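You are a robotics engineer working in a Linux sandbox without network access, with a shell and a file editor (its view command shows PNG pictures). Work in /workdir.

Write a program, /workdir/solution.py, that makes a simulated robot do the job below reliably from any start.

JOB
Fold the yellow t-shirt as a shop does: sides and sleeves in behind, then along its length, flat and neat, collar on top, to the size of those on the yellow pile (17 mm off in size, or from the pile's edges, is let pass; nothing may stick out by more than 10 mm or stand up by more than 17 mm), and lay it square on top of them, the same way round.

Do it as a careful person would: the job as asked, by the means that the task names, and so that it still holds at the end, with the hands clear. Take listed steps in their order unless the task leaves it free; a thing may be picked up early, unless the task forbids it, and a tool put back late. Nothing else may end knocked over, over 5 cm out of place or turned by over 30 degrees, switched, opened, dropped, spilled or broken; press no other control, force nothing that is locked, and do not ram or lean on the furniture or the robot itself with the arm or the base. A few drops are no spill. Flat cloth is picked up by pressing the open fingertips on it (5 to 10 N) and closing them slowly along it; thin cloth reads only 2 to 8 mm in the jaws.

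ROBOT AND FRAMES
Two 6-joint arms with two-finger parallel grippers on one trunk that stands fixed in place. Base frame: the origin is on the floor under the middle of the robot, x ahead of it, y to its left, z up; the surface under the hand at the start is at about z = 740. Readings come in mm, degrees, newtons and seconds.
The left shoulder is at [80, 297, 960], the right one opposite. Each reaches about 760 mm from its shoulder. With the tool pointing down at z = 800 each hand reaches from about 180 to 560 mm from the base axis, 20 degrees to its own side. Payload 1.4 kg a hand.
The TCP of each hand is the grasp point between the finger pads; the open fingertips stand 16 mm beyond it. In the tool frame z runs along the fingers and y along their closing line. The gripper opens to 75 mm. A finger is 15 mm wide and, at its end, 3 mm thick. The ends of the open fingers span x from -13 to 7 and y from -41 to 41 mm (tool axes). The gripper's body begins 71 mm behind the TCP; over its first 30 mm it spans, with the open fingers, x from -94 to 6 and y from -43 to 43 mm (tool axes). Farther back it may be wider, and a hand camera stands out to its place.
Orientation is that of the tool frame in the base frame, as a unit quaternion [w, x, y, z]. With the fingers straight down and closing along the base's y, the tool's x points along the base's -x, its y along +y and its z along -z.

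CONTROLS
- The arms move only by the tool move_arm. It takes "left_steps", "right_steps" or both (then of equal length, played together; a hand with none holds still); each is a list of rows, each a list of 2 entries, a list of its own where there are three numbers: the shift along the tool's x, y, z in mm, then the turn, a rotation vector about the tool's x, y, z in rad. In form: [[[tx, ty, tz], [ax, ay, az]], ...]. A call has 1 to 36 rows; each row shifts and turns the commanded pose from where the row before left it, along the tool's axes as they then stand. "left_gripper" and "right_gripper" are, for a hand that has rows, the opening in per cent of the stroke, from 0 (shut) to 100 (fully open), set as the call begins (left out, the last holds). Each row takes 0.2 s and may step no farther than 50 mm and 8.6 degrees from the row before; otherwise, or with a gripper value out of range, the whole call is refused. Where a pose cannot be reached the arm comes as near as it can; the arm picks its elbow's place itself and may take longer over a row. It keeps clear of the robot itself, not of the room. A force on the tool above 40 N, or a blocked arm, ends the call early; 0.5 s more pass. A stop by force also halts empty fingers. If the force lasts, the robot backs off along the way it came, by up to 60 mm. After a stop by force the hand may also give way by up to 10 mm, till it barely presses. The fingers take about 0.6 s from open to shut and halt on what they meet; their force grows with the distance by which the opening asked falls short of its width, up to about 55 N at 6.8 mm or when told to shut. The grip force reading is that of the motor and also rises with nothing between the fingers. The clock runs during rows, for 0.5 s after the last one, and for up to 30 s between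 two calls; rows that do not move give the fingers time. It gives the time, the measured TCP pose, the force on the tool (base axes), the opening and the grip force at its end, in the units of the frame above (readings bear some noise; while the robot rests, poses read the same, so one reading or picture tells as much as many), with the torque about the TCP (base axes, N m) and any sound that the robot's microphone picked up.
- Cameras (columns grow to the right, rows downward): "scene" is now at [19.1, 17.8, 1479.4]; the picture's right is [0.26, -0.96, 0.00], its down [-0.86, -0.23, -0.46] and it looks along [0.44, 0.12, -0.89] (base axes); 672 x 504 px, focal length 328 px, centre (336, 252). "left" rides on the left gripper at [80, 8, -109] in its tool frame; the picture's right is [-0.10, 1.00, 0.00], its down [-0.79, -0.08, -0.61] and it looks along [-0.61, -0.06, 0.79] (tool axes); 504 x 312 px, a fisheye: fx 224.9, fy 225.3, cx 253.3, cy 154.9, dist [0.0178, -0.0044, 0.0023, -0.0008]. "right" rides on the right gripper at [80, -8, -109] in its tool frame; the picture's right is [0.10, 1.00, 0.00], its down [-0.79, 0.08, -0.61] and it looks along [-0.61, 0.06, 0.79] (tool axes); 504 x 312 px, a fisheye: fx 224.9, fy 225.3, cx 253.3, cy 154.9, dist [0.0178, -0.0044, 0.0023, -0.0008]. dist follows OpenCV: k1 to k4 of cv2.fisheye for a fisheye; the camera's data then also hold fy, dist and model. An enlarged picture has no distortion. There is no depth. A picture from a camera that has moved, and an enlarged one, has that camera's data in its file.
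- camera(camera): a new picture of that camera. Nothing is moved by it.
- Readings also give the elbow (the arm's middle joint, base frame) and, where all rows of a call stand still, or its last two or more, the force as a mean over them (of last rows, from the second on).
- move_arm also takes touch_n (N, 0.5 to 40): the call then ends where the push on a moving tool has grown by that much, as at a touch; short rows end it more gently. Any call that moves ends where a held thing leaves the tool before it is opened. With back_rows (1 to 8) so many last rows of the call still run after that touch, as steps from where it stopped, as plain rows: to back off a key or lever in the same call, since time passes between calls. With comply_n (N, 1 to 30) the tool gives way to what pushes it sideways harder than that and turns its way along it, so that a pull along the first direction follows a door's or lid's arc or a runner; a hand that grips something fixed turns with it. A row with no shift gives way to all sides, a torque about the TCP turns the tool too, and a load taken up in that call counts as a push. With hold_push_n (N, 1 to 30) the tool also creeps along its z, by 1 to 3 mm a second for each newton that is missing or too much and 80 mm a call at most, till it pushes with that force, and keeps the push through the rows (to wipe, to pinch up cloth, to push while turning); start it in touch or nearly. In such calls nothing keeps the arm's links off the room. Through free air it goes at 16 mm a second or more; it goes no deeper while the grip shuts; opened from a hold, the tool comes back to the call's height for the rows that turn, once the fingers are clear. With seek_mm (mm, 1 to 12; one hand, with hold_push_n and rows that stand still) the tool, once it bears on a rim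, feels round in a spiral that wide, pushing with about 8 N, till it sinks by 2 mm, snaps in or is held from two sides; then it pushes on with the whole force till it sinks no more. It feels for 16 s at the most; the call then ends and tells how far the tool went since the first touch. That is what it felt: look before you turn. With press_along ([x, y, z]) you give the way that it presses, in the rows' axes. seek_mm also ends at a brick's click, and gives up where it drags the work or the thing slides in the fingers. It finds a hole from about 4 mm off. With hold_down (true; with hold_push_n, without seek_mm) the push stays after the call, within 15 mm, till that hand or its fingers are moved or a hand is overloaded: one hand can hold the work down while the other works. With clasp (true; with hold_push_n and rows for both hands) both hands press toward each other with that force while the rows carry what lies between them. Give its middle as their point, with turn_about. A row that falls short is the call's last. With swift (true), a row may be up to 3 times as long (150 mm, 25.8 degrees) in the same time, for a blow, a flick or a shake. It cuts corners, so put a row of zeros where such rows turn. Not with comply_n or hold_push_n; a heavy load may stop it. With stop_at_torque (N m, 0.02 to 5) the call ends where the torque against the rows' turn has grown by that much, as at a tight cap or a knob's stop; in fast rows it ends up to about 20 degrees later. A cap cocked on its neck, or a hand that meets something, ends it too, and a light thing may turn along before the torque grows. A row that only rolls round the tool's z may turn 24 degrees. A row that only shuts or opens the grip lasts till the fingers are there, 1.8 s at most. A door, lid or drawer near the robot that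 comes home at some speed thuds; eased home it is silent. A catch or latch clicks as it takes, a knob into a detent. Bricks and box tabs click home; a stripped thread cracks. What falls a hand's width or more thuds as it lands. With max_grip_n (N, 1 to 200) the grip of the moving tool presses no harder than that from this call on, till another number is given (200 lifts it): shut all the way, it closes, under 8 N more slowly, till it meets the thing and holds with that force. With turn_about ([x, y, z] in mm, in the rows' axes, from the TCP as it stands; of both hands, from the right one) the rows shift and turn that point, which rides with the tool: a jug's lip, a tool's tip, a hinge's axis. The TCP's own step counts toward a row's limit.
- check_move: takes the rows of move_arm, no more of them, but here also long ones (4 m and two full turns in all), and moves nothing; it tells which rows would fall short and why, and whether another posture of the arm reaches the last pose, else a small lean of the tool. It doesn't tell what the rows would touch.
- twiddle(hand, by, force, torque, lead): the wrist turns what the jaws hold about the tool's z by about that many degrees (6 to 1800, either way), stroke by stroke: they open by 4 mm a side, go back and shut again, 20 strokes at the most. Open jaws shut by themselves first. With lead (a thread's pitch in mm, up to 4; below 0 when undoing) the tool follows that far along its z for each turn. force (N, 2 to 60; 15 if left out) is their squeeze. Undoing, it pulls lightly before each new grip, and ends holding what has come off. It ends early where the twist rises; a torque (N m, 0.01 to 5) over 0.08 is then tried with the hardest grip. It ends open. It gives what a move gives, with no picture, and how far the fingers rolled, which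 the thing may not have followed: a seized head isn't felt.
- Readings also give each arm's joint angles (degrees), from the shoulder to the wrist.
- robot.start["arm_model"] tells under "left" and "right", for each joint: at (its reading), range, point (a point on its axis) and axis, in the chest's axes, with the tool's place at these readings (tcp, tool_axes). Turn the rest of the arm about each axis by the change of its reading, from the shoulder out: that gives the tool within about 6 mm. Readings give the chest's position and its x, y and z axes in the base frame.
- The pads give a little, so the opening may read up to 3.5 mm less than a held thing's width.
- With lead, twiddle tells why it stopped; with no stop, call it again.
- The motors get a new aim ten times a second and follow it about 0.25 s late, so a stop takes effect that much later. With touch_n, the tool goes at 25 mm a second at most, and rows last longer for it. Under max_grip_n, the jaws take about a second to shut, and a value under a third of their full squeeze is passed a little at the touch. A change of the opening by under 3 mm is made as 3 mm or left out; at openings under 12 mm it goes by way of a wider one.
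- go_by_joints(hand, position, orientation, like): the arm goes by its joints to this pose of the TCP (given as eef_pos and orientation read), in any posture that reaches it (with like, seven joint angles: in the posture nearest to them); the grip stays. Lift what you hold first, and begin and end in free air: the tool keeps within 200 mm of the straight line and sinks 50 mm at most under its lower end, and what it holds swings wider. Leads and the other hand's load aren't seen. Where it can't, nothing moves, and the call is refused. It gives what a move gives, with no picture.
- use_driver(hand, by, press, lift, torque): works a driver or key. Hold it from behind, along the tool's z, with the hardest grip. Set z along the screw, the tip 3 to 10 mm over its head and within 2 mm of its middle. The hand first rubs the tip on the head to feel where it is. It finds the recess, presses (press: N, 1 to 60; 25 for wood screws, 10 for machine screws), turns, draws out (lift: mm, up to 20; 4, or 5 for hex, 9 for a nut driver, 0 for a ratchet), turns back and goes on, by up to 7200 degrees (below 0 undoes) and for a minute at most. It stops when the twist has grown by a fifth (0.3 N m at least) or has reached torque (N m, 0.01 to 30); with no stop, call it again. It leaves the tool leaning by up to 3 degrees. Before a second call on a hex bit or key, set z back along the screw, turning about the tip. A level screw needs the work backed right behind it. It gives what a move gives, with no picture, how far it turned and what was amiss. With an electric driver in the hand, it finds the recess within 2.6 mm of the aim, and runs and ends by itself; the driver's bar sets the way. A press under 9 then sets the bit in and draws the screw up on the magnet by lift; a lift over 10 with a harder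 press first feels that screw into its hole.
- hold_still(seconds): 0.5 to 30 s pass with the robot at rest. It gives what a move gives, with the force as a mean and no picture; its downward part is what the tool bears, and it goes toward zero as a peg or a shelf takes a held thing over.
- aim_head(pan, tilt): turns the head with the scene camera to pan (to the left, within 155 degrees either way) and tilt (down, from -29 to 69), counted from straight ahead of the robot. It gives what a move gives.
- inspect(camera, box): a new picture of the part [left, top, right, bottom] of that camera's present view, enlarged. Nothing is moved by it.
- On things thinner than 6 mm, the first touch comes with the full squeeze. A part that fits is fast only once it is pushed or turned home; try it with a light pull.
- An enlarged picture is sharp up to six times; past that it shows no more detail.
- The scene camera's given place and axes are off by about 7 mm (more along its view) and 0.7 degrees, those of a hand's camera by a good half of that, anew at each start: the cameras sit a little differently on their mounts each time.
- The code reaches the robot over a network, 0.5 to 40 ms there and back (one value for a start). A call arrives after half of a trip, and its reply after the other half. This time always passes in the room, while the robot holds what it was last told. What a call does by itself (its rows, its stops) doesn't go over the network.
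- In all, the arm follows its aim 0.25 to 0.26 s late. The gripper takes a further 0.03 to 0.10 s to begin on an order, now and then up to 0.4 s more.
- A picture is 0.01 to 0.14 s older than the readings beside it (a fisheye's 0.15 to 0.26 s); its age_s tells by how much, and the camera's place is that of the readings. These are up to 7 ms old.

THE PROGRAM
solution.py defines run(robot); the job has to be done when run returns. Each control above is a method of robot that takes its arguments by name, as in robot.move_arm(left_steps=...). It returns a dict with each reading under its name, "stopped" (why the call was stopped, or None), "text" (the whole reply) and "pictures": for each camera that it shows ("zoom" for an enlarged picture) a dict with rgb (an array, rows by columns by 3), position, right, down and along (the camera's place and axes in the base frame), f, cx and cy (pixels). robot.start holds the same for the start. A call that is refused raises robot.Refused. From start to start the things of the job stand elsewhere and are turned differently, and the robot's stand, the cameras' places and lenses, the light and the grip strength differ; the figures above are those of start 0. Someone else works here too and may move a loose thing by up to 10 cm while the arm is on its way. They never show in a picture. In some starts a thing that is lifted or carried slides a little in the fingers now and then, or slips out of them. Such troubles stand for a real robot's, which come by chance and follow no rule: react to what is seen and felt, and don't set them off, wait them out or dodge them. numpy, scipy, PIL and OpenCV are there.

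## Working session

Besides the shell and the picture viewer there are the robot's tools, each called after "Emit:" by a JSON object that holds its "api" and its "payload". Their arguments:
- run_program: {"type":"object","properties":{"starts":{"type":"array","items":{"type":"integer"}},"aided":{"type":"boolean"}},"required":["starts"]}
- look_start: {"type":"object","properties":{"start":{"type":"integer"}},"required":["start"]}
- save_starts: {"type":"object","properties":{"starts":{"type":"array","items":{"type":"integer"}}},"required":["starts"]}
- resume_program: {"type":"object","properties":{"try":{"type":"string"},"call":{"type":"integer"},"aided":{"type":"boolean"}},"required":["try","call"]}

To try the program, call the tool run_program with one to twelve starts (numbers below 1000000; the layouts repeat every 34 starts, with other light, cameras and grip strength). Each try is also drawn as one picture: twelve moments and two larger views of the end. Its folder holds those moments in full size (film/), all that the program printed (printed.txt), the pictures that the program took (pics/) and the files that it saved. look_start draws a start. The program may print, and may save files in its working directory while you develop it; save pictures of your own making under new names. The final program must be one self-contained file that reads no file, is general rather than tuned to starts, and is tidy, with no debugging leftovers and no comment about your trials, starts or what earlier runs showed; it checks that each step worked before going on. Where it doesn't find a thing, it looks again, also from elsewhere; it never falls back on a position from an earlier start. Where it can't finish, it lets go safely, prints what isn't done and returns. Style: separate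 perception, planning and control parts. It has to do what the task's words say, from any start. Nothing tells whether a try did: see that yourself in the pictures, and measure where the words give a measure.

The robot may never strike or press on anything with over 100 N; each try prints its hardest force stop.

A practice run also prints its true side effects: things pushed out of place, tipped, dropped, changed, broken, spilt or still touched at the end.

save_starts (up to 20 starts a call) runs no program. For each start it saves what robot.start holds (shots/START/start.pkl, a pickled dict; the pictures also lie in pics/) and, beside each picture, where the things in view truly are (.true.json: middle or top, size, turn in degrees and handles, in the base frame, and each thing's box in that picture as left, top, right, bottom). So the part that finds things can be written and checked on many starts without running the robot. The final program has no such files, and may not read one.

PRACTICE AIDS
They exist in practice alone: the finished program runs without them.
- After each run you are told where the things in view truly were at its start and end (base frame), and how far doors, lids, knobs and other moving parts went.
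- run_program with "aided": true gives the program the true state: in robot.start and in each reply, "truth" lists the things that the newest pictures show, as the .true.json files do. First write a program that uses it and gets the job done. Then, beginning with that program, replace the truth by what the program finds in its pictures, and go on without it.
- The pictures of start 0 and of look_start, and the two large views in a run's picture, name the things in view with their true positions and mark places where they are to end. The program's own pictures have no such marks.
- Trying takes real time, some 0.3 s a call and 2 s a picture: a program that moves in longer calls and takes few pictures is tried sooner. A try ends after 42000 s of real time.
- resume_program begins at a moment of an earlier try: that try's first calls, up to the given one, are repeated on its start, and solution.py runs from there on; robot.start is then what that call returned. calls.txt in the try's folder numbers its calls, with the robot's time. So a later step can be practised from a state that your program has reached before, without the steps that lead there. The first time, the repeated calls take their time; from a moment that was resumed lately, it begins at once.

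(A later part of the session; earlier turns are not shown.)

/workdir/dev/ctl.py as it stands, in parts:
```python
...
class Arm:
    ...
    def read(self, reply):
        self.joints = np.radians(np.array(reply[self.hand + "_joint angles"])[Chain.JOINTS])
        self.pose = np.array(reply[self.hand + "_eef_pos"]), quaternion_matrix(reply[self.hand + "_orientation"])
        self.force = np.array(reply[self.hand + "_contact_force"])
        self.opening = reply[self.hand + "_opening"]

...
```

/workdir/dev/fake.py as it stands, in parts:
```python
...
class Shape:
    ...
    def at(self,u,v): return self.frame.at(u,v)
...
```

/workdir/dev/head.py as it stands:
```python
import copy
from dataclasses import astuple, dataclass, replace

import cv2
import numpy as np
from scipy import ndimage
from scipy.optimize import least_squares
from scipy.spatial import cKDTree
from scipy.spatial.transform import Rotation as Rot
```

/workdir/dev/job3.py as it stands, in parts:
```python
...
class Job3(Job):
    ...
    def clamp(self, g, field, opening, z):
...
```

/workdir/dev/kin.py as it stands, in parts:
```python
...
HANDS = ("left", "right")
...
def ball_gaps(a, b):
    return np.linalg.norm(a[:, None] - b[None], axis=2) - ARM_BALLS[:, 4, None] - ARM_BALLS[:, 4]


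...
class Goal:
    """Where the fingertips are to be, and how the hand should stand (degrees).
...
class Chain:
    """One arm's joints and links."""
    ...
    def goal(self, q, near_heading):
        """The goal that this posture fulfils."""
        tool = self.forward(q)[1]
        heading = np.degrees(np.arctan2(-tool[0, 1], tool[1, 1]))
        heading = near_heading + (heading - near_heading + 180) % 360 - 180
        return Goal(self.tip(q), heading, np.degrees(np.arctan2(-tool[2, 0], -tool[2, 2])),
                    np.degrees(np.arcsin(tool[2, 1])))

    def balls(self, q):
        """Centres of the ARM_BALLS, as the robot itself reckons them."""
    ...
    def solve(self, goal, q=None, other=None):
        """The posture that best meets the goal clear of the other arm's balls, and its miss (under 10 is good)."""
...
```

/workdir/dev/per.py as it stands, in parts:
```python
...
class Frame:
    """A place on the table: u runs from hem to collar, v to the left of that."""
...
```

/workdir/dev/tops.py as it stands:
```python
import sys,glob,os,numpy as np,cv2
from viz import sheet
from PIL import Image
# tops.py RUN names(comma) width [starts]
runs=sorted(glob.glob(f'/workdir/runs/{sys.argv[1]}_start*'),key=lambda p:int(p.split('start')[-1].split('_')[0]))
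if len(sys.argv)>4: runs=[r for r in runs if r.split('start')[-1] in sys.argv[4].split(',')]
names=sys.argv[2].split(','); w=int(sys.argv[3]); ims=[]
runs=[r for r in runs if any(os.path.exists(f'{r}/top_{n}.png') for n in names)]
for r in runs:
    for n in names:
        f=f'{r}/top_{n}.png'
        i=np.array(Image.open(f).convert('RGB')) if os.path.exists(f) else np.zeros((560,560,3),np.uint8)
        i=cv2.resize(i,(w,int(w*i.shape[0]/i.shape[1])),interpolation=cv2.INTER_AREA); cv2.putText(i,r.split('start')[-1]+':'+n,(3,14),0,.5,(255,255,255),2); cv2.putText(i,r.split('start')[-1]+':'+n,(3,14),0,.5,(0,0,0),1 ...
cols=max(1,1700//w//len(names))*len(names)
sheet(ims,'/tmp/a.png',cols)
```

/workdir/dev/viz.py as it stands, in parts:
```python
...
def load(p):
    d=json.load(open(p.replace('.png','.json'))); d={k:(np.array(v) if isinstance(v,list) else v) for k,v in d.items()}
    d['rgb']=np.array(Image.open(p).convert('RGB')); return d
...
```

View /tmp/a.png

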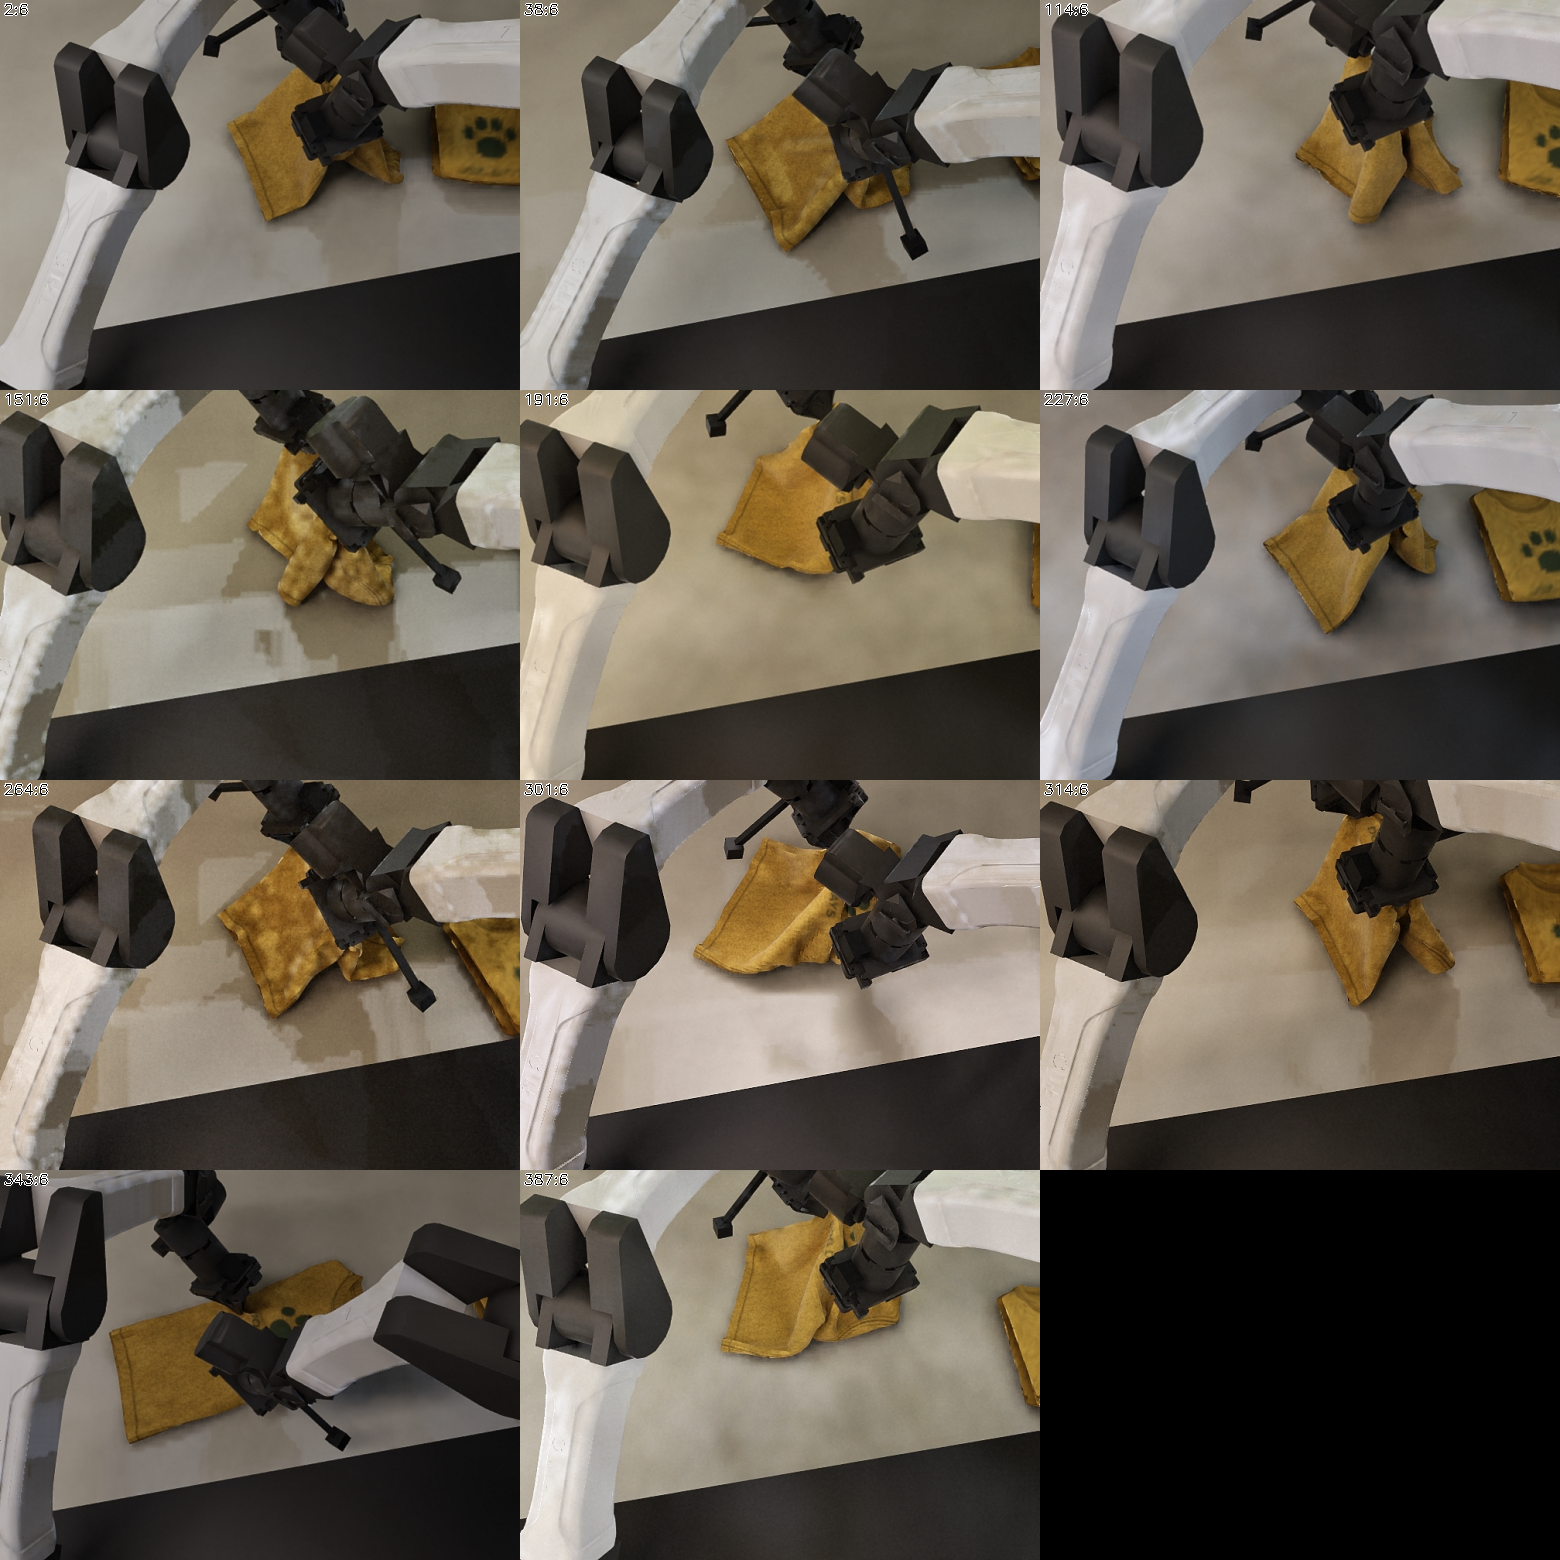

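```bash
cd /workdir
cat dev/kin.py dev/dbg.py dev/mk.sh; cat /tmp/fk.sh
```

```text
# ---------------------------------------------------------------- kinematics

HANDS = ("left", "right")
OTHER = {"left": "right", "right": "left"}
UP = np.array([0.0, 0.0, 1.0])
TIP = np.array([-2.0, 0.0, 16.0])          # middle of the fingers' ends, tool axes
TIP_HALF_WIDTH = 8.0
PLATE = np.array([[-120.0, -415.0, 820.0], [163.0, 415.0, 882.0]])      # the slab that carries the arms
JOINT_LIMITS = np.radians([[-130, 130], [-60, 105], [34, 152], [-81, 81], [12, 168], [-112, 112]])
# Balls (link, x, y, z, radius) that hold an arm: upper arm, forearm, wrist and hand, each in its own axes.
ARM_BALLS = np.array([[0, 0, 0, 0, 50], [0, 65, 0, 2, 44], [0, 132, 0, 0, 50], [0, 201, 0, 0, 48], [0, 280, 0, 2, 60],
                      [1, 61, 0, 26, 46], [1, 31, 0, 58, 85], [1, 115, 0, 10, 40], [1, 162, 0, 0, 30],
                      [1, 211, 0, 18, 42], [1, 250, 0, -22, 39], [2, 14, 0, -2, 49], [2, 96, 0, 24, 35],
                      [3, 85, 0, -118, 18], [3, 40, 0, -115, 10], [3, -85, 53, -64, 15], [3, -85, -53, -64, 15],
                      [3, -46, 0, -159, 32], [3, -44, 0, -100, 35], [3, -15, 45, -48, 15], [3, -15, -45, -48, 15],
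                      [3, -3, 30, 0, 10], [3, -3, -30, 0, 10]])
ARM_GAP = 38.0
# Balls (x, y, z, radius; tool axes) round the camera, the gripper's body and the wrist.
HAND_BALLS = np.array([[80, 0, -109, 27], [40, 0, -115, 12], [-88, 37, -80, 10], [-88, -37, -80, 10],
                       [0, 37, -80, 10], [0, -37, -80, 10], [-44, 0, -140, 45], [-44, 0, -205, 52],
                       [-3, 25, 0, 24], [-3, -25, 0, 24]], float)


def turn_matrix(axis, angle):
    return cv2.Rodrigues(np.asarray(axis, float) * angle)[0]


def quaternion_matrix(q):
    return Rot.from_quat([q[1], q[2], q[3], q[0]]).as_matrix()


def cross(a, b):
    return a[..., [1, 2, 0]] * b[..., [2, 0, 1]] - a[..., [2, 0, 1]] * b[..., [1, 2, 0]]


def ball_gaps(a, b):
    return np.linalg.norm(a[:, None] - b[None], axis=2) - ARM_BALLS[:, 4, None] - ARM_BALLS[:, 4]


@dataclass
class Goal:
    """Where the fingertips are to be, and how the hand should stand (degrees).

    The jaws close across the heading. Lean points the fingers along the heading, tilt points them to its left.
    Slack 0 holds tilt and heading fast, slack 1 lets them yield to the reach; the lean always yields.
    """
    tip: np.ndarray
    heading: float
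    lean: float = 0.0
    tilt: float = 0.0
    slack: float = 0.0
    floor: float = TABLE_Z

    def toward(self, other, share):
        return Goal(*(a + (b - a) * share for a, b in zip(astuple(self), astuple(other))))

    def but(self, shift=(0, 0, 0), **changes):
        return replace(self, tip=self.tip + np.asarray(shift, float), **changes)


class Chain:
    """One arm's joints and links."""

    JOINTS = [0, 1, 3, 4, 5, 6]

    def __init__(self, start, hand):
        model = start["arm_model"][hand]
        chest_axes, chest = np.array(start["chest axes"]), np.array(start["chest position"])
        self.zero = np.radians(np.array(model["at"])[self.JOINTS])
        self.points = np.array(model["point"])[self.JOINTS] @ chest_axes + chest
        axes = np.array(model["axis"])[self.JOINTS] @ chest_axes
        self.axes = axes / np.linalg.norm(axes, axis=1, keepdims=True)
        self.tcp = np.array(start[hand + "_eef_pos"], float)
        self.tool = quaternion_matrix(start[hand + "_orientation"])
        self.shift, self.offsets = np.zeros(3), np.zeros(6)
        self.side = 1 if hand == "left" else -1

    def forward(self, q, shift=0.0):
        """TCP, tool axes, and a point on and the axis of each joint."""
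        turn, place, points, axes = np.eye(3), np.zeros(3) + shift, [], []
        for axis, point, angle in zip(self.axes, self.points, q - self.zero):
            points.append(turn @ point + place)
            axes.append(turn @ axis)
            turn = turn @ turn_matrix(axis, angle)
            place = points[-1] - turn @ point
        return turn @ self.tcp + place, turn @ self.tool, np.array(points), np.array(axes)

    def tip(self, q):
        tcp, tool, _, _ = self.forward(q, self.shift)
        return tcp + tool @ TIP - UP * TIP_HALF_WIDTH * abs(tool[2, 0])

    def goal(self, q, near_heading):
        """The goal that this posture fulfils."""
        tool = self.forward(q)[1]
        heading = np.degrees(np.arctan2(-tool[0, 1], tool[1, 1]))
        heading = near_heading + (heading - near_heading + 180) % 360 - 180
        return Goal(self.tip(q), heading, np.degrees(np.arctan2(-tool[2, 0], -tool[2, 2])),
                    np.degrees(np.arcsin(tool[2, 1])))

    def balls(self, q):
        """Centres of the ARM_BALLS, as the robot itself reckons them."""
        tcp, tool, points, axes = self.forward(q - self.offsets)
        along = np.diff(points[1:5], axis=0)
        along /= np.linalg.norm(along, axis=1, keepdims=True)
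        frames = np.r_[np.stack([along, np.tile(axes[1], (3, 1)), cross(along, axes[1])], -1), [tool]]
        link = ARM_BALLS[:, 0]
        return np.r_[points[1:4], [tcp]][link] + np.einsum("kij,kj->ki", frames[link], ARM_BALLS[:, 1:4])

    def _errors(self, q, goal, other):
        """Weighted misses of the goal, of the joint limits and of the clearances, and their slopes."""
        tcp, tool, points, axes = self.forward(q, self.shift)
        ahead, left = np.r_[direction(goal.heading), 0], np.r_[direction(goal.heading + 90), 0]
        end = tcp + tool @ TIP
        misses = [(end - UP * TIP_HALF_WIDTH * abs(tool[2, 0]) - goal.tip) / 0.3]
        slopes = [cross(axes, end - points).T / 0.3]
        tilt, lean = np.radians(goal.tilt), np.radians(goal.lean)
        upright = UP * np.cos(tilt) - left * np.sin(tilt)
        beside = ahead * np.cos(lean) + upright * np.sin(lean)
        for axis, normal, give in ((tool[:, 1], upright, 0.7 + 14 * goal.slack), (tool[:, 1], ahead, 3 + 12 * goal.slack),
                                   (tool[:, 2], beside, 15)):
            misses.append([axis @ normal / np.radians(give)])
            slopes.append([cross(axes, axis) @ normal / np.radians(give)])
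        beyond = q - np.clip(q, *JOINT_LIMITS.T)
        misses.append(beyond / 0.005)
        slopes.append(np.diag(beyond != 0) / 0.005)
        centres = tcp + HAND_BALLS[:, :3] @ tool.T
        off_plate = centres - np.clip(centres, *PLATE)
        off_plate[~off_plate.any(1)] = (1e-3, 0, 0)
        span = np.linalg.norm(off_plate, axis=1)
        for centre, (_, _, z, radius), offset, gap in zip(centres, HAND_BALLS, off_plate, span):
            over_floor = centre[2] - goal.floor - radius - 10 if z < 0 else 0.0
            for room, way in ((over_floor, UP), (gap - radius - 20, offset / gap)):
                if room < 0:
                    misses.append([room])
                    slopes.append([cross(axes, centre - points) @ way])
        if other is not None:
            own = self.balls(q)
            gaps = ball_gaps(own, other)
            for i in np.nonzero(gaps.min(1) < ARM_GAP)[0]:
                way = own[i] - other[gaps[i].argmin()]
                moving = np.arange(6) < (2, 3, 4, 6)[ARM_BALLS[i, 0]]
                misses.append([(gaps[i].min() - ARM_GAP) / 2])
                slopes.append([cross(axes, own[i] - points) @ way / np.linalg.norm(way) * moving / 2])
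        return np.concatenate(misses), np.vstack(slopes)

    def guess(self, goal):
        """A rough posture for the goal."""
        base = self.points[0]
        toward = bearing(goal.tip - base)
        roll = (goal.heading - toward + 180) % 360 - 180
        return np.radians([toward * np.sign(self.axes[0, 2]), 35, 95, 40, 90, np.clip(roll, -105, 105) * self.side])

    def solve(self, goal, q=None, other=None):
        """The posture that best meets the goal clear of the other arm's balls, and its miss (under 10 is good)."""
        q = self.guess(goal) if q is None else q
        misses, slopes = self._errors(q, goal, other)
        damping = 30.0
        for _ in range(60):
            step = -np.linalg.solve(slopes.T @ slopes + damping * np.eye(6), slopes.T @ misses)
            step *= min(1.0, 0.15 / (np.abs(step).max() + 1e-12))
            q = q + step
            misses, slopes = self._errors(q, goal, other)
            if np.abs(step).max() < 3e-4:
                break
            damping *= 1.12
        return q, float(misses @ misses)


def solve_both(chains, goals, postures):
    """Postures for the hands that have goals, clear of each other; the worst miss; and the gap between the arms."""
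    postures, misses = dict(postures), {}
    for hand, goal in goals.items():
        postures[hand], misses[hand] = chains[hand].solve(goal, postures.get(hand))
    for _ in range(4):
        balls = {hand: chains[hand].balls(postures[hand]) for hand in HANDS}
        gap = ball_gaps(*balls.values()).min()
        if gap > ARM_GAP - 4:
            break
        for hand, goal in goals.items():
            free = postures[hand]
            best, misses[hand] = chains[hand].solve(goal, free, balls[OTHER[hand]])
            postures[hand] = best if len(goals) == 1 or _ > 0 or hand != next(iter(goals)) else (best + free) / 2
            balls[hand] = chains[hand].balls(postures[hand])
    return postures, max(misses.values()), float(ball_gaps(*balls.values()).min())

import os, time, pickle, json
_T0 = time.time()
START = int(os.getcwd().split("start")[-1].split("_")[0]) if "start" in os.path.basename(os.getcwd()) else 0
VAR = START // 34
np.set_printoptions(precision=1, suppress=True, linewidth=170)
def note(text):
    with open("log.txt", "a") as f: f.write(text + "\n")
def state(m, tag, hands=("left", "right")):
    s = f"[{tag}] t={m.reply['t']:.1f} real={time.time()-_T0:.0f} gap={m.clearance({}):.0f}"
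    for h in hands:
        a = m.arms[h]; g = a.chain.goal(a.q, a.goal.heading)
        s += f"\n    {h[0]} tip={a.tip.round(1)} e={(a.tip-a.goal.tip).round(1)} h/l/t={g.heading:.0f}/{g.lean:.0f}/{g.tilt:.0f} F={a.force} o={a.opening}"
    note(s)
def keep(name, view, frame, polys=(), z=745, u=(-60, 500), v=(-280, 280)):
    U, V = np.meshgrid(np.arange(u[1], u[0], -1.0), np.arange(v[1], v[0], -1.0), indexing="ij")
    px = view.cameras[-1].project(np.dstack([frame.at(U, V), np.full(U.shape, z)])).astype(np.float32)
    im = cv2.remap(view.cameras[-1].rgb, px[..., 0], px[..., 1], cv2.INTER_LINEAR)
    for poly in polys:
        l = frame.local(poly)
        for a, b in zip(l, np.roll(l, -1, 0)):
            for p in np.linspace(a, b, max(2, int(np.linalg.norm(a - b) / 6))): cv2.circle(im, (int(round(v[1] - p[1])), int(round(u[1] - p[0]))), 1, (0, 0, 255), -1)
    cv2.imwrite(f"top_{name}.png", im[..., ::-1])
def rect(frame, u0, u1, half=94.5): return frame.at(np.array([u0, u0, u1, u1], float), np.array([half, -half, -half, half]))
#!/bin/sh
cd /workdir/dev; cat head.py per.py kin.py ctl.py dbg.py "$@" > ../solution.py; python3 -m py_compile ../solution.py
#!/bin/sh
cd /workdir/dev
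for s in "$@"; do echo "== $s"; python3 fake.py $s 2>&1 | tail -3; grep -E "hard|heading |travel|SHORT| push |^[0-9]:|roll|choose" /tmp/fake_start$s/log.txt | sed -E 's/^([0-9]:).*/\1/' | cut -c1-200; done
```

```bash
cd /workdir; cat dev/per.py dev/per2.py
```

```text
# ---------------------------------------------------------------- perception

TABLE_Z = 740.0
CLOTH_Z = 742.0


class Camera:
    """A picture with its lens and its pose in the base frame."""

    def __init__(self, picture):
        self.rgb = picture["rgb"]
        self.position = np.array(picture["position"], float)
        axes = np.array([picture["right"], picture["down"], picture["along"]], float).T
        self.axes = Rot.from_matrix(axes).as_matrix()
        self.focal = np.array([picture["f"], picture.get("fy", picture["f"])], float)
        self.centre = np.array([picture["cx"], picture["cy"]], float) - 0.5
        self.dist = np.array(picture["dist"]) if picture.get("model") == "fisheye" else None

    def moved(self, change, pivot=None):
        """The camera shifted by change[:3] (mm) and turned by change[3:] (rad) about the pivot."""
        other = copy.copy(self)
        turn = Rot.from_rotvec(change[3:]).as_matrix()
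        pivot = self.position if pivot is None else pivot
        other.position = pivot + turn @ (self.position - pivot) + change[:3]
        other.axes = turn @ self.axes
        return other

    def _bend(self, angle):
        return 1 + sum(k * angle ** (2 * i + 2) for i, k in enumerate(self.dist))

    def project(self, points):
        local = (np.asarray(points, float) - self.position) @ self.axes
        if self.dist is None:
            return self.centre + self.focal * local[..., :2] / local[..., 2:]
        radius = np.linalg.norm(local[..., :2], axis=-1, keepdims=True) + 1e-9
        angle = np.arctan2(radius, local[..., 2:])
        return self.centre + self.focal * local[..., :2] / radius * angle * self._bend(angle)

    def local_rays(self, pixels):
        flat = (np.asarray(pixels, float) - self.centre) / self.focal
        if self.dist is None:
            rays = np.concatenate([flat, np.ones_like(flat[..., :1])], -1)
            return rays / np.linalg.norm(rays, axis=-1, keepdims=True)
        radius = np.linalg.norm(flat, axis=-1, keepdims=True) + 1e-9
        angle = radius
        for _ in range(5):
            angle = radius / self._bend(angle)
        return np.concatenate([flat / radius * np.sin(angle), np.cos(angle)], -1)

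    def hit(self, local_rays, z):
        """Where rays meet the level plane at height z."""
        rays = local_rays @ self.axes.T
        return self.position[:2] + rays[..., :2] * (z - self.position[2]) / np.minimum(rays[..., 2:], -0.02)


def yellowness(rgb):
    """Green against blue with the tone curve undone, so that sun and shade read alike."""
    level = cv2.GaussianBlur(rgb.astype(np.float32), (0, 0), 0.8)
    light = np.log((level + 6) / (268 - level))
    return light[..., 1] - light[..., 2]


class Grid:
    """A view from above: rows run against x, columns against y."""

    def __init__(self, x_range=(60, 960), y_range=(-760, 700), cell=1.5):
        self.x1, self.y1, self.cell = x_range[1], y_range[1], cell
        self.xy = np.stack(np.meshgrid(np.arange(x_range[1], x_range[0], -cell),
                                       np.arange(y_range[1], y_range[0], -cell), indexing="ij"), -1)

    def index(self, xy):
        """(column, row) of base-frame points."""
        xy = np.asarray(xy, float)
        return np.stack([self.y1 - xy[..., 1], self.x1 - xy[..., 0]], -1) / self.cell

    def point(self, index):
        index = np.asarray(index, float) * self.cell
        return np.stack([self.x1 - index[..., 1], self.y1 - index[..., 0]], -1)

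    def render(self, camera, image, z):
        pixels = camera.project(np.dstack([self.xy, np.full(self.xy.shape[:2], z)])).astype(np.float32)
        return cv2.remap(image, pixels[..., 0], pixels[..., 1], cv2.INTER_LINEAR)

    def fill(self, polygon):
        mask = np.zeros(self.xy.shape[:2], np.uint8)
        cv2.fillPoly(mask, [np.round(self.index(polygon) * 16).astype(np.int32)], 1, shift=4)
        return mask

    def sample(self, image, xy):
        at = self.index(xy)
        return ndimage.map_coordinates(image, [at[..., 1], at[..., 0]], order=1, mode="nearest")

    def distance(self, mask):
        """Signed distance (mm) to the edge of the mask, below zero inside."""
        mask = mask.astype(np.uint8)
        outside = cv2.distanceTransform(1 - mask, cv2.DIST_L2, cv2.DIST_MASK_PRECISE)
        inside = cv2.distanceTransform(mask, cv2.DIST_L2, cv2.DIST_MASK_PRECISE)
        return cv2.GaussianBlur((outside - inside + mask - 0.5) * self.cell, (0, 0), 1.0)


def direction(degrees):
    return np.array([np.cos(np.radians(degrees)), np.sin(np.radians(degrees))])


def bearing(way):
    return float(np.degrees(np.arctan2(way[1], way[0])))


class Frame:
    """A place on the table: u runs from hem to collar, v to the left of that."""

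    def __init__(self, origin, angle):
        self.origin, self.angle = np.array(origin, float), float(angle)
        self.u, self.v = direction(angle), direction(angle + 90)

    def at(self, u, v):
        return self.origin + np.multiply.outer(u, self.u) + np.multiply.outer(v, self.v)

    def local(self, xy):
        return (np.asarray(xy) - self.origin) @ np.array([self.u, self.v]).T


# Half the outline of the flat shirt, (u, v) in mm from the middle of the hem.
HALF_OUTLINE = np.array([(0, 164.5), (259, 165), (261, 169), (251, 195), (252, 204), (330, 256), (339, 255),
                         (363, 216), (388, 170), (406, 127), (430, 65), (442, 53), (433, 42), (428, 22), (427, 0)])
OUTLINE = np.vstack([HALF_OUTLINE, HALF_OUTLINE[-2::-1] * (1, -1)])


def cloth_level(yellow, where):
    """The yellowness half way between the table's and the cloth's."""
    values = yellow[where]
    level = 0.8
    for _ in range(3):
        if (values > level).sum() < 50 or (values < level).sum() < 50:
            break
        level = (np.median(values[values > level]) + np.median(values[values < level])) / 2
    return float(np.clip(level, 0.55, 1.15))


def edge_rays(camera):
    """Rays (camera axes) to the places where cloth meets table, leaving out the dark robot."""
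    yellow = yellowness(camera.rgb)
    bright = cv2.GaussianBlur(camera.rgb.max(2).astype(np.float32), (0, 0), 0.8)
    level = cloth_level(yellow, bright > 70)
    cloth = yellow > level
    if not (cloth & (bright > 70)).any():
        return np.zeros((0, 3))
    dark = bright < 0.5 * np.percentile(bright[cloth & (bright > 70)], 25)
    usable = ~ndimage.binary_dilation(dark, iterations=4)
    pixels = []
    for axis, (a, b) in enumerate(((np.s_[:, :-1], np.s_[:, 1:]), (np.s_[:-1], np.s_[1:]))):
        rows, columns = np.nonzero((cloth[a] != cloth[b]) & usable[a])
        found = np.c_[columns, rows].astype(float)
        first, second = yellow[a][rows, columns], yellow[b][rows, columns]
        found[:, axis] += (level - first) / (second - first)
        pixels.append(found)
    return camera.local_rays(np.vstack(pixels))


def register(camera, grid, field, prior, pivot=None, z=CLOTH_Z):
    """Move the camera till the cloth edges that it sees lie on those of the distance field.

    Returns the move, its covariance, and the share and number of edge points that then agree.
    """
    rays = edge_rays(camera)
    rays = rays[(rays @ camera.axes.T)[:, 2] < -0.15]
    rays = rays[np.abs(grid.sample(field, camera.hit(rays, z))) < 80]
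    rays = rays[::max(1, len(rays) // 500)]
    change = np.zeros(6)
    if len(rays) < 30:
        return change, prior, 0.0, 0
    steps = np.diag([0.3] * 3 + [0.001] * 3)
    belief = np.linalg.inv(prior)
    for width in (40, 30, 20, 14, 10, 7, 5, 4, 3, 2.5, 2, 2, 2):
        gap = grid.sample(field, camera.moved(change, pivot).hit(rays, z))
        slope = np.array([(grid.sample(field, camera.moved(change + s, pivot).hit(rays, z)) - gap) / s.sum()
                          for s in steps]).T
        noise = np.maximum(np.linalg.norm(slope[:, 3:], axis=1) / camera.focal[0], 1.0)
        weight = 1 / (1 + (gap / noise / width) ** 2) ** 2 / noise ** 2 / (4 * width ** 2)
        normal = slope.T @ (weight[:, None] * slope) + belief
        change -= np.linalg.solve(normal, slope.T @ (weight * gap) + belief @ change)
    agree = np.abs(gap) < 2.5 * noise
    return change, np.linalg.inv(normal), float(agree.mean()), int(agree.sum())


def fingertip_pixel(camera, expected):
    """The point of the dark finger near the expected pixel, or None where it doesn't stand out."""
    column, row = np.round(expected).astype(int)
    left, top = column - 24, row - 24
    window = cv2.GaussianBlur(camera.rgb.max(2).astype(np.float32), (0, 0), 0.7)[top:top + 60, left:left + 49]
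    finger, ground = np.percentile(window[-15:], 10), np.percentile(window[:8], 10)
    if ground < 1.7 * finger + 10:
        return None
    labels, count = ndimage.label(window < (finger + ground) / 2)
    if not labels[-1].any():
        return None
    rows, columns = np.nonzero(labels == np.bincount(labels[-1])[1:].argmax() + 1)
    point = rows <= rows.min() + 2
    if rows.min() < 3 or point.sum() > 24:
        return None
    return np.array([columns[point].mean() + left, rows.min() + top])


class View:
    """What the scene camera shows of the table, seen from above."""

    def __init__(self, cameras, z=CLOTH_Z):
        self.grid, self.cameras = Grid(), cameras
        self.cloth = self.mask(z)

    def image(self, make, z):
        """One top view from all pictures; later, closer ones lie over earlier ones."""
        merged = None
        for camera in self.cameras:
            layer = self.grid.render(camera, make(camera.rgb), z)
            seen = self.grid.render(camera, np.ones(camera.rgb.shape[:2], np.float32), z) > 0.999
            if merged is None:
                merged = layer
            merged[seen] = layer[seen]
        return merged

    def mask(self, z):
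        """Yellow cloth, as if all of it lay at height z."""
        yellow = self.image(yellowness, z)
        colour = cv2.GaussianBlur(self.image(lambda rgb: rgb.astype(np.float32), z), (0, 0), 2)
        lit = colour.max(2) > 45
        mask = (yellow > cloth_level(yellow, lit)) & lit & (colour[..., 1] > 0.56 * colour[..., 0])
        return ndimage.binary_fill_holes(ndimage.binary_opening(mask, iterations=2))

    def blob(self, near, z=None):
        """The patch of cloth that covers most of the given polygon, or None."""
        labels, _ = ndimage.label(self.cloth if z is None else self.mask(z))
        counts = np.bincount(labels[self.grid.fill(near) > 0], minlength=2)[1:]
        return labels == counts.argmax() + 1 if counts.max() > 500 else None

    def contour(self, mask):
        contours, _ = cv2.findContours(mask.astype(np.uint8), cv2.RETR_EXTERNAL, cv2.CHAIN_APPROX_NONE)
        return self.grid.point(max(contours, key=len)[:, 0])


def find_flat_shirt(view):
    """The frame of the spread-out shirt and the share of its outline that is seen, by template search."""
    grid, step = view.grid, 4
    coarse = cv2.resize(view.cloth.astype(np.float32), None, fx=1 / step, fy=1 / step, interpolation=cv2.INTER_AREA)
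    size = 60
    coarse = cv2.copyMakeBorder(coarse, size, size, size, size, cv2.BORDER_CONSTANT) - 0.5
    best = (-np.inf,)
    for angle in range(-180, 180, 4):
        shape = Frame((0, 0), angle).at(OUTLINE[:, 0] - 220, OUTLINE[:, 1])
        body = np.zeros((2 * size + 1, 2 * size + 1), np.uint8)
        cv2.fillPoly(body, [np.round(size - shape[:, ::-1] / (grid.cell * step)).astype(np.int32)], 1)
        rim = cv2.dilate(body, np.ones((7, 7), np.uint8)) - body
        _, score, _, place = cv2.minMaxLoc(cv2.matchTemplate(coarse, body - rim.astype(np.float32), cv2.TM_CCORR))
        best = max(best, (score, angle, place))
    _, angle, place = best
    middle = grid.point((np.array(place) + 0.5) * step)
    return fit_outline(view, Frame(middle - 220 * direction(angle), angle), OUTLINE)


def fit_outline(view, frame, outline, mask=None):
    """Shift and turn the frame till the outline lies on the cloth's edge; also gives the share that does."""
    field = view.grid.distance(view.cloth if mask is None else mask)
    points = along_outline(outline, 5)

    def gaps(x):
        return view.grid.sample(field, Frame(x[:2], x[2]).at(*points.T))

    x = np.r_[frame.origin, frame.angle]
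    for width in (12, 4):
        x = least_squares(gaps, x, loss="cauchy", f_scale=width, x_scale=[1, 1, 0.2], diff_step=None).x
    return Frame(x[:2], x[2]), float((np.abs(gaps(x)) < 8).mean())


def patch(view, mask, frame, u_range=(-60, 520), v_range=(-300, 300)):
    """The mask resampled in the frame's own axes, a millimetre a cell, with the u and v of its rows and columns."""
    u, v = np.arange(*u_range, dtype=float), np.arange(*v_range, dtype=float)
    return view.grid.sample(mask.astype(np.float32), frame.at(*np.meshgrid(u, v, indexing="ij"))) > 0.5, u, v


def side_edge(view, mask, frame, side, u_range):
    """u and v along the cloth's left (side 1) or right (side -1) edge."""
    cells, u, v = patch(view, mask, frame, u_range)
    rows = cells.any(1)
    return u[rows], side * np.where(cells[rows], side * v, -np.inf).max(1)


def end_edge(view, mask, frame, end, v_range):
    """v and u along the cloth's collar-side (end 1) or hem-side (end -1) edge."""
    cells, u, v = patch(view, mask, frame, v_range=v_range)
    columns = cells.any(0)
    return v[columns], end * np.where(cells[:, columns].T, end * u, -np.inf).max(1)


def line_fit(x, y):
    """Slope and offset of a line through the points, little swayed by bumps."""
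    fit = np.polyfit(x, y, 1)
    for _ in range(5):
        fit = np.polyfit(x, y, 1, w=1 / np.hypot(1, (y - np.polyval(fit, x)) / 3))
    return fit


def square_up(view, mask, frame, length):
    """The frame moved onto a folded piece: u along its side edges, the origin in the middle of its near end."""
    for _ in range(2):
        left, right = (line_fit(*side_edge(view, mask, frame, side, (20, length - 45))) for side in (1, -1))
        slope, offset = (left + right) / 2
        frame = Frame(frame.at(0, offset), frame.angle + np.degrees(np.arctan(slope)))
        frame = Frame(frame.at(np.median(end_edge(view, mask, frame, -1, (-70, 70))[1]), 0), frame.angle)
    return frame


def along_outline(outline, spacing):
    return np.vstack([np.linspace(a, b, max(1, int(np.linalg.norm(b - a) / spacing)), endpoint=False)
                      for a, b in zip(outline, np.roll(outline, -1, 0))])


def outward_normals(ring, reach):
    tangent = np.roll(ring, -reach, 0) - np.roll(ring, reach, 0)
    area = (ring[:, 0] * np.roll(ring[:, 1], -1) - ring[:, 1] * np.roll(ring[:, 0], -1)).sum()
    return np.sign(area) * tangent[:, ::-1] * (1, -1) / (np.linalg.norm(tangent, axis=1, keepdims=True) + 1e-9)


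class Shape:
    """An outline bent smoothly onto the cloth's edge: tells where each point of the pattern has got to."""

    KNOTS = np.array([(u, v) for u in (0, 110, 220, 330, 440) for v in (-260, -130, 0, 130, 260)], float)
    FREEDOM = np.r_[40, 25, 25, [9] * len(KNOTS)]

    def __init__(self, edge, frame, outline):
        self.start, self.weights = frame, np.zeros((len(self.FREEDOM), 2))
        points, edge = along_outline(outline, 5), frame.local(edge)
        edge_normals, basis = outward_normals(edge, 4)[::3], self._basis(points)
        edge = edge[::3]
        for width in (30, 30, 20, 20, 14, 10, 10, 7, 7, 5, 5, 4, 4):
            bent = points + basis @ self.weights
            normals = outward_normals(bent, 1)
            ours, theirs = np.c_[bent, width * normals], np.c_[edge, width * edge_normals]
            i = np.r_[np.arange(len(bent)), cKDTree(ours).query(theirs)[1]]
            j = np.r_[cKDTree(theirs).query(ours)[1], np.arange(len(edge))]
            gaps = np.linalg.norm(edge[j] - bent[i], axis=1)
            trust = 1 / (1 + (gaps / width) ** 2) / width
            ways = np.vstack([normals[i], 0.15 * normals[i, ::-1] * (1, -1)]) * np.tile(trust, 2)[:, None]
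            rows = (np.tile(basis[i], (2, 1))[:, :, None] * ways[:, None]).reshape(len(ways), -1)
            wanted = (np.tile(edge[j] - points[i], (2, 1)) * ways).sum(1)
            self.weights = np.linalg.solve(rows.T @ rows + 4 * np.eye(rows.shape[1]), rows.T @ wanted).reshape(-1, 2)
        self.share = float((gaps < 8).mean())
        self.strain = float(np.abs(self.weights[1:]).max())
        middle = self.at(np.array([0.0, 430.0]), np.zeros(2))
        self.frame = Frame(middle[0], frame.angle + bearing(np.diff(frame.local(middle), axis=0)[0]))

    def _basis(self, points):
        bumps = np.exp(-((points[..., None, :] - self.KNOTS) ** 2).sum(-1) / (2 * 110 ** 2))
        return np.concatenate([np.ones_like(points[..., :1]), (points - (220, 0)) / 200, bumps], -1) * self.FREEDOM

    def at(self, u, v):
        points = np.stack([u, v], -1).astype(float)
        return self.start.at(*(points + self._basis(points) @ self.weights).T)

PILE_LENGTH, PILE_WIDTH, PILE_Z = 229.0, 189.0, 773.0
# Half the outline of a folded shirt, (u, v) in mm from the middle of its fold.
HALF_FOLDED = np.array([(0, 0), (1, 50), (9, 85), (25, 91), (200, 91), (204, 88), (213, 62), (221, 50), (214, 38), (210, 0)])
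FOLDED = np.vstack([HALF_FOLDED, HALF_FOLDED[-2:0:-1] * (1, -1)])


def centred(middle, angle, length):
    return Frame(np.asarray(middle, float) - length / 2 * direction(angle), angle)


def match_outline(grid, evidence, outline, angles):
    """The frame in which the outline holds most of the evidence and has least of it around."""
    step, size, middle = 4, 60, outline[:, 0].max() / 2
    coarse = cv2.resize(evidence.astype(np.float32), None, fx=1 / step, fy=1 / step, interpolation=cv2.INTER_AREA)
    coarse = cv2.copyMakeBorder(coarse, size, size, size, size, cv2.BORDER_CONSTANT, value=-0.5)
    best = (-np.inf,)
    for angle in angles:
        shape = Frame((0, 0), angle).at(outline[:, 0] - middle, outline[:, 1])
        body = np.zeros((2 * size + 1, 2 * size + 1), np.uint8)
        cv2.fillPoly(body, [np.round(size - shape[:, ::-1] / (grid.cell * step)).astype(np.int32)], 1)
        rim = cv2.dilate(body, np.ones((7, 7), np.uint8)) - body
        _, score, _, place = cv2.minMaxLoc(cv2.matchTemplate(coarse, body - rim.astype(np.float32), cv2.TM_CCORR))
        best = max(best, (score, angle, place))
    _, angle, place = best
    return centred(grid.point((np.array(place) + 0.5) * step), angle, 2 * middle)


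def seen_at(camera, xy, z, plane):
    """Where points at height z appear in a top view that is drawn for the height of the plane."""
    foot, height = camera.position[:2], camera.position[2]
    return foot + (xy - foot) * (height - plane) / (height - z)


def find_pile(view, shirt):
    """The frame of the pile's top shirt and the share of its outline that is seen; the shirt's polygon is left out."""
    grid, camera, top = view.grid, view.cameras[-1], PILE_Z - 5
    mask = view.mask(top)
    unknown = cv2.dilate(grid.fill(seen_at(camera, shirt, CLOTH_Z, top)), np.ones((9, 9), np.uint8)) > 0
    unknown |= grid.fill(seen_at(camera, PLATE_TOP, PLATE[1, 2], top)) > 0
    frame = match_outline(grid, np.where(unknown, -0.1, mask - 0.5), FOLDED, range(-90, 90, 4))
    field, points = grid.distance(mask & ~unknown), along_outline(FOLDED, 4)
    facing = ((camera.position[:2] - frame.at(*points.T)) * (outward_normals(points, 3) @ [frame.u, frame.v])).sum(1) > 0
    clear = grid.sample(grid.distance(unknown), frame.at(*points.T)) > 20

    def gaps(x):
        edge = Frame(x[:2], x[2]).at(*points.T)
        edge[facing] = seen_at(camera, edge[facing], TABLE_Z + 4, top)
        return (grid.sample(field, edge) * np.where(facing, 0.3, 1.0))[clear]

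    x = np.r_[frame.origin, frame.angle]
    for width in (12, 3):
        x = least_squares(gaps, x, loss="cauchy", f_scale=width, x_scale=[1, 1, 0.4]).x
    return Frame(x[:2], x[2]), float((np.abs(gaps(x)) < 6).mean())


PLATE_TOP = np.array([(-120, -415), (163, -415), (163, 415), (-120, 415)], float)
```

```bash
cd /workdir/dev; cat fake.py | head -70; cat > t20.py <<'E'
import pickle,numpy as np,sys,os
exec(open('head.py').read()+open('per.py').read()+open('kin.py').read())
st=pickle.load(open('/workdir/shots/0/start.pkl','rb'))
ch={h:Chain(st,h) for h in HANDS}
def cands(h,xy,base,yaws,leans):
    out=[]
    for turn in (0,180):
        for yaw in yaws:
            q=None
            for lean in leans:
                g=Goal(np.r_[xy,742.],(base+turn+yaw+180)%360-180,lean)
                q,miss=ch[h].solve(g,q)
                got=ch[h].goal(q,g.heading)
                if miss<3 and abs(got.lean-lean)<3 and abs(got.heading-g.heading)<3: out.append((g.heading,yaw,lean,ch[h].balls(q)))
                else: q=None
    return out
for th,c in [(103,(400,-20)),(103,(385,70)),(90,(380,0)),(90,(380,70)),(75,(400,0)),(60,(420,0)),(45,(420,0)),(30,(430,0)),(0,(420,0)),(0,(480,0)),(-77,(400,100))]:
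    F=Frame(c,th)
    for style,base in (('across',th+90),('side',th)):
        for w in (74,):
            sp={h:F.at(0,w*s*(1 if th>-60 else 1)) for h,s in (('left',1),('right',-1))}
            C={h:cands(h,sp[h],base,(-30,-15,0,15,30),(0,10,20,30,-10,-20)) for h in HANDS}
            res=[]
            for a in C['left']:
                for b in C['right']:
                    gap=ball_gaps(a[3],b[3]).min()
                    if gap>36: res.append(((a[1]**2+b[1]**2)/15**2*.6+(a[2]**2+b[2]**2)/20**2,a[:3],b[:3],round(gap)))
            res.sort(key=lambda r:r[0])
            print(th,c,style,w,len(C['left']),len(C['right']),[(round(r[0],1),)+r[1:] for r in res[:2]],flush=True)
E
python3 t20.py
```

```text
"""dry run: perfect arms, still pictures"""
import sys,os,pickle,json,numpy as np
os.makedirs('/tmp/fake_start'+sys.argv[1],exist_ok=True); os.chdir('/tmp/fake_start'+sys.argv[1]); open('log.txt','w')
exec(open('/workdir/solution.py').read())
s=int(sys.argv[1])%34
class R:
    class Refused(Exception): pass
    def __init__(self):
        self.start=pickle.load(open(f'/workdir/shots/{s}/start.pkl','rb')); self.r=dict(self.start); self.r['stopped']=None
        self.r['truth']=json.load(open(f'/workdir/shots/{s}/pics/000_scene.true.json'))['things']
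        self.C={h:Chain(self.start,h) for h in HANDS}; self.q={h:self.C[h].zero.copy() for h in HANDS}; self.cmd={h:(self.C[h].tcp,self.C[h].tool) for h in HANDS}
    def aim_head(self,**k): return self.r
    def hold_still(self,**k): return self.r
    def camera(self,camera): return self.r
    def inspect(self,camera,box): return dict(self.r,pictures={'zoom':self.r['pictures']['scene']})
    def move_arm(self,**k):
        self.n=getattr(self,"n",0)+1
        for h in HANDS:
            if h+'_steps' not in k: continue
            assert len(k[h+'_steps'])<=36
            for sh,tu in k[h+'_steps']:
                assert np.linalg.norm(sh)<=50 and np.linalg.norm(tu)<=.15
                p,T=self.cmd[h]; self.cmd[h]=p,T=p+T@sh,T@Rot.from_rotvec(tu).as_matrix()
                for _ in range(4):
                    a,A,pts,ax=self.C[h].forward(self.q[h]); Jm=np.vstack([cross(ax,a-pts).T,ax.T*100])
                    self.q[h]=self.q[h]+np.linalg.solve(Jm.T@Jm+np.eye(6),Jm.T@np.r_[p-a,100*Rot.from_matrix(T@A.T).as_rotvec()])
            a,A,_,_=self.C[h].forward(self.q[h]); d=np.degrees(self.q[h])
            self.r[h+'_joint angles']=[d[0],d[1],0,*d[2:]]; self.r[h+'_eef_pos']=a; x=Rot.from_matrix(A).as_quat(); self.r[h+'_orientation']=[x[3],*x[:3]]
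            if h+'_gripper' in k: self.r[h+'_opening']=max(k[h+'_gripper']*.75,2.5)
            n=len(k[h+'_steps'])
        self.r['t']+=n*.2+.5
        return dict(self.r)
FRICTION=FRICTION*0
Arm.learn_place=lambda *a,**k:True; Arm.learn_fingers=lambda *a,**k:None

_n=[0]; _S=Shape
class Shape:
    share=1.;strain=0.
    def __init__(self,edge,frame,outline): self.frame=frame
    def at(self,u,v): return self.frame.at(u,v)
def side_edge(view,mask,frame,side,r): u=np.arange(*r,dtype=float); return u,np.full(len(u),90.*side)
def square_up(view,mask,frame,length): _n[0]=length; return frame
def end_edge(view,mask,frame,end,r): v=np.arange(*r,dtype=float); return v,np.full(len(v),float(_n[0]) if end>0 else 0.)
def fit_box(view,mask,frame): return frame,229,189
View.blob=lambda self,near,z=None: self.grid.fill(near)>0
_r=R(); _t=_r.r['truth']; _Q=[centred(_t[1]['centre'][:2],_t[1]['yaw']+90,229) if len(_t)>1 else centred((409,-442),-17,229)]
find_pile=lambda view,other:(_Q[0],1.0)
_push=Job.push
def _p(self,Q,*a): _Q[0]=_push(self,Q,*a); return _Q[0]
Job.push=_p
Job.press=lambda self,goals,harder=0: self.m.glide([goals])
run(_r); print('t',_r.r['t'])
103 (400, -20) across 74 30 6 [(4.4, (-167, 0, -20), (-17, -30, 20), 36), (4.4, (-167, 0, -20), (43, 30, 20), 40)]
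103 (400, -20) side 74 8 26 [(5.0, (-107, -30, 20), (-62, 15, -20), 42), (5.5, (-107, -30, 30), (-62, 15, -10), 38)]
103 (385, 70) across 74 28 4 []
103 (385, 70) side 74 12 2 [(2.6, (-92, -15, 20), (-77, 0, -20), 37), (3.4, (-107, -30, 0), (-77, 0, -20), 40)]
90 (380, 0) across 74 18 11 []
90 (380, 0) side 74 17 19 [(0.8, (-90, 0, 0), (-75, 15, -10), 40), (0.8, (-90, 0, 10), (-75, 15, 0), 37)]
90 (380, 70) across 74 20 8 []
90 (380, 70) side 74 23 8 [(1.6, (-90, 0, 0), (-75, 15, -20), 45), (1.9, (-90, 0, 10), (-75, 15, -20), 44)]
75 (400, 0) across 74 11 17 [(6.0, (-165, 30, -10), (135, -30, 20), 36), (6.0, (-165, 30, -20), (135, -30, 10), 43)]
75 (400, 0) side 74 28 12 [(2.2, (-120, -15, 0), (90, 15, 20), 37), (2.4, (-105, 0, 0), (-75, 30, 0), 45)]
60 (420, 0) across 74 6 27 []
60 (420, 0) side 74 37 7 [(1.6, (75, 15, 0), (60, 0, 20), 36), (1.9, (75, 15, -10), (60, 0, 20), 36)]
45 (420, 0) across 74 6 34 []
45 (420, 0) side 74 40 5 [(1.6, (60, 15, 0), (45, 0, 20), 37), (1.9, (-150, -15, -10), (45, 0, 20), 36)]
30 (430, 0) across 74 9 40 [(3.6, (90, -30, -20), (120, 0, 10), 55), (4.0, (90, -30, -20), (105, -15, 0), 42)]
30 (430, 0) side 74 29 5 [(1.6, (45, 15, 0), (30, 0, 20), 39), (2.6, (-150, 0, -20), (15, -15, 20), 37)]
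0 (420, 0) across 74 29 29 [(1.2, (90, 0, -10), (90, 0, 20), 38), (1.2, (-90, 0, 20), (-90, 0, -10), 39)]
0 (420, 0) side 74 12 12 [(4.0, (15, 15, 20), (-30, -30, 0), 37), (4.0, (30, 30, 0), (-15, -15, 20), 37)]
0 (480, 0) across 74 28 28 [(1.2, (90, 0, -20), (90, 0, 10), 46), (1.2, (-90, 0, 10), (-90, 0, -20), 46)]
0 (480, 0) side 74 7 7 []
-77 (400, 100) across 74 14 13 [(4.2, (-17, -30, 10), (178, -15, -20), 46), (4.2, (-137, 30, 10), (178, -15, -20), 41)]
-77 (400, 100) side 74 23 18 [(1.2, (88, -15, 0), (-62, 15, 0), 37), (1.4, (88, -15, -10), (-62, 15, 0), 41)]
```

```bash
cd /workdir/dev; ls ../runs/011_start*/top_* | sed 's/.*011_start//' | tr '\n' ' ' | cut -c1-600; echo; cat job1.py | sed -n '/def fold_length/,/def drag/p'; python3 tops.py 011 3,4 280; python3 -c "
from PIL import Image
print(Image.open('/tmp/a.png').size)"
```

```text
0/top_0.png 0/top_1.png 0/top_2.png 0/top_3.png 0/top_4.png 0/top_5.png 113/top_0.png 113/top_1.png 113/top_2.png 113/top_3.png 113/top_4.png 113/top_5.png 150/top_0.png 150/top_1.png 150/top_2.png 150/top_3.png 150/top_4.png 150/top_5.png 187/top_0.png 187/top_1.png 187/top_2.png 187/top_3.png 187/top_4.png 187/top_5.png 261/top_0.png 261/top_1.png 261/top_2.png 261/top_3.png 261/top_4.png 261/top_5.png 298/top_0.png 298/top_1.png 298/top_2.png 298/top_3.png 298/top_4.png 298/top_5.png 335/top_0.png 335/top_1.png 335/top_2.png 335/top_3.png 335/top_4.png 335/top_5.png 371/top_0.png 371/top_1.

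    def fold_length(self, F, collar, width, style, field, keep_len=232):
        m = self.m
        if style == "one":
            g = {"right": Goal(above(F.at(collar - 26, 0), 2), F.angle + 90, 20)}
        else:
            g = {"left": Goal(above(F.at(collar - 38, width / 2 - 12), 2), F.angle + style[0], 30, slack=0.05),
                 "right": Goal(above(F.at(collar - 36, -width / 2 + 14), 2), F.angle + style[1], 20, slack=0.05)}
        self.pinch(g, field, z=748, opening=46)
        got = {h: F.local(m.arms[h].tip[:2]) for h in g}; note(f"  got {got}")
        fold = collar - keep_len - 6
        def arc(a, z=None):
            goals = {}
            for h in g:
                r = got[h][0] - fold
                goals[h] = replace(g[h], tip=above(F.at(fold + r * np.cos(a) + 22 * a / np.pi, got[h][1]), z if z is not None else 8 + 0.8 * r * np.sin(a) + 26 * a / np.pi), slack=.5)
            return goals
        m.glide([arc(a) for a in np.radians([15, 40, 65, 90])], step=25)
        state(m, "mid", g); self.zoom(rect(F, -60, 500, 250), 800)
        m.glide([arc(a) for a in np.radians([115, 140, 160, 175])] + [arc(np.pi, 22)], step=22)
        self.zoom(rect(F, -100, 300, 200), 760)
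        self.release({h: np.r_[-F.u * 25 + F.v * 8 * np.sign(got[h][1]), 50] for h in g})
        return Frame(F.at(fold + 6, 0), F.angle + 180)
    def drag(self, K, Q, field, lift=16, lead=360, bend=0.0):
(1680, 1120)
```

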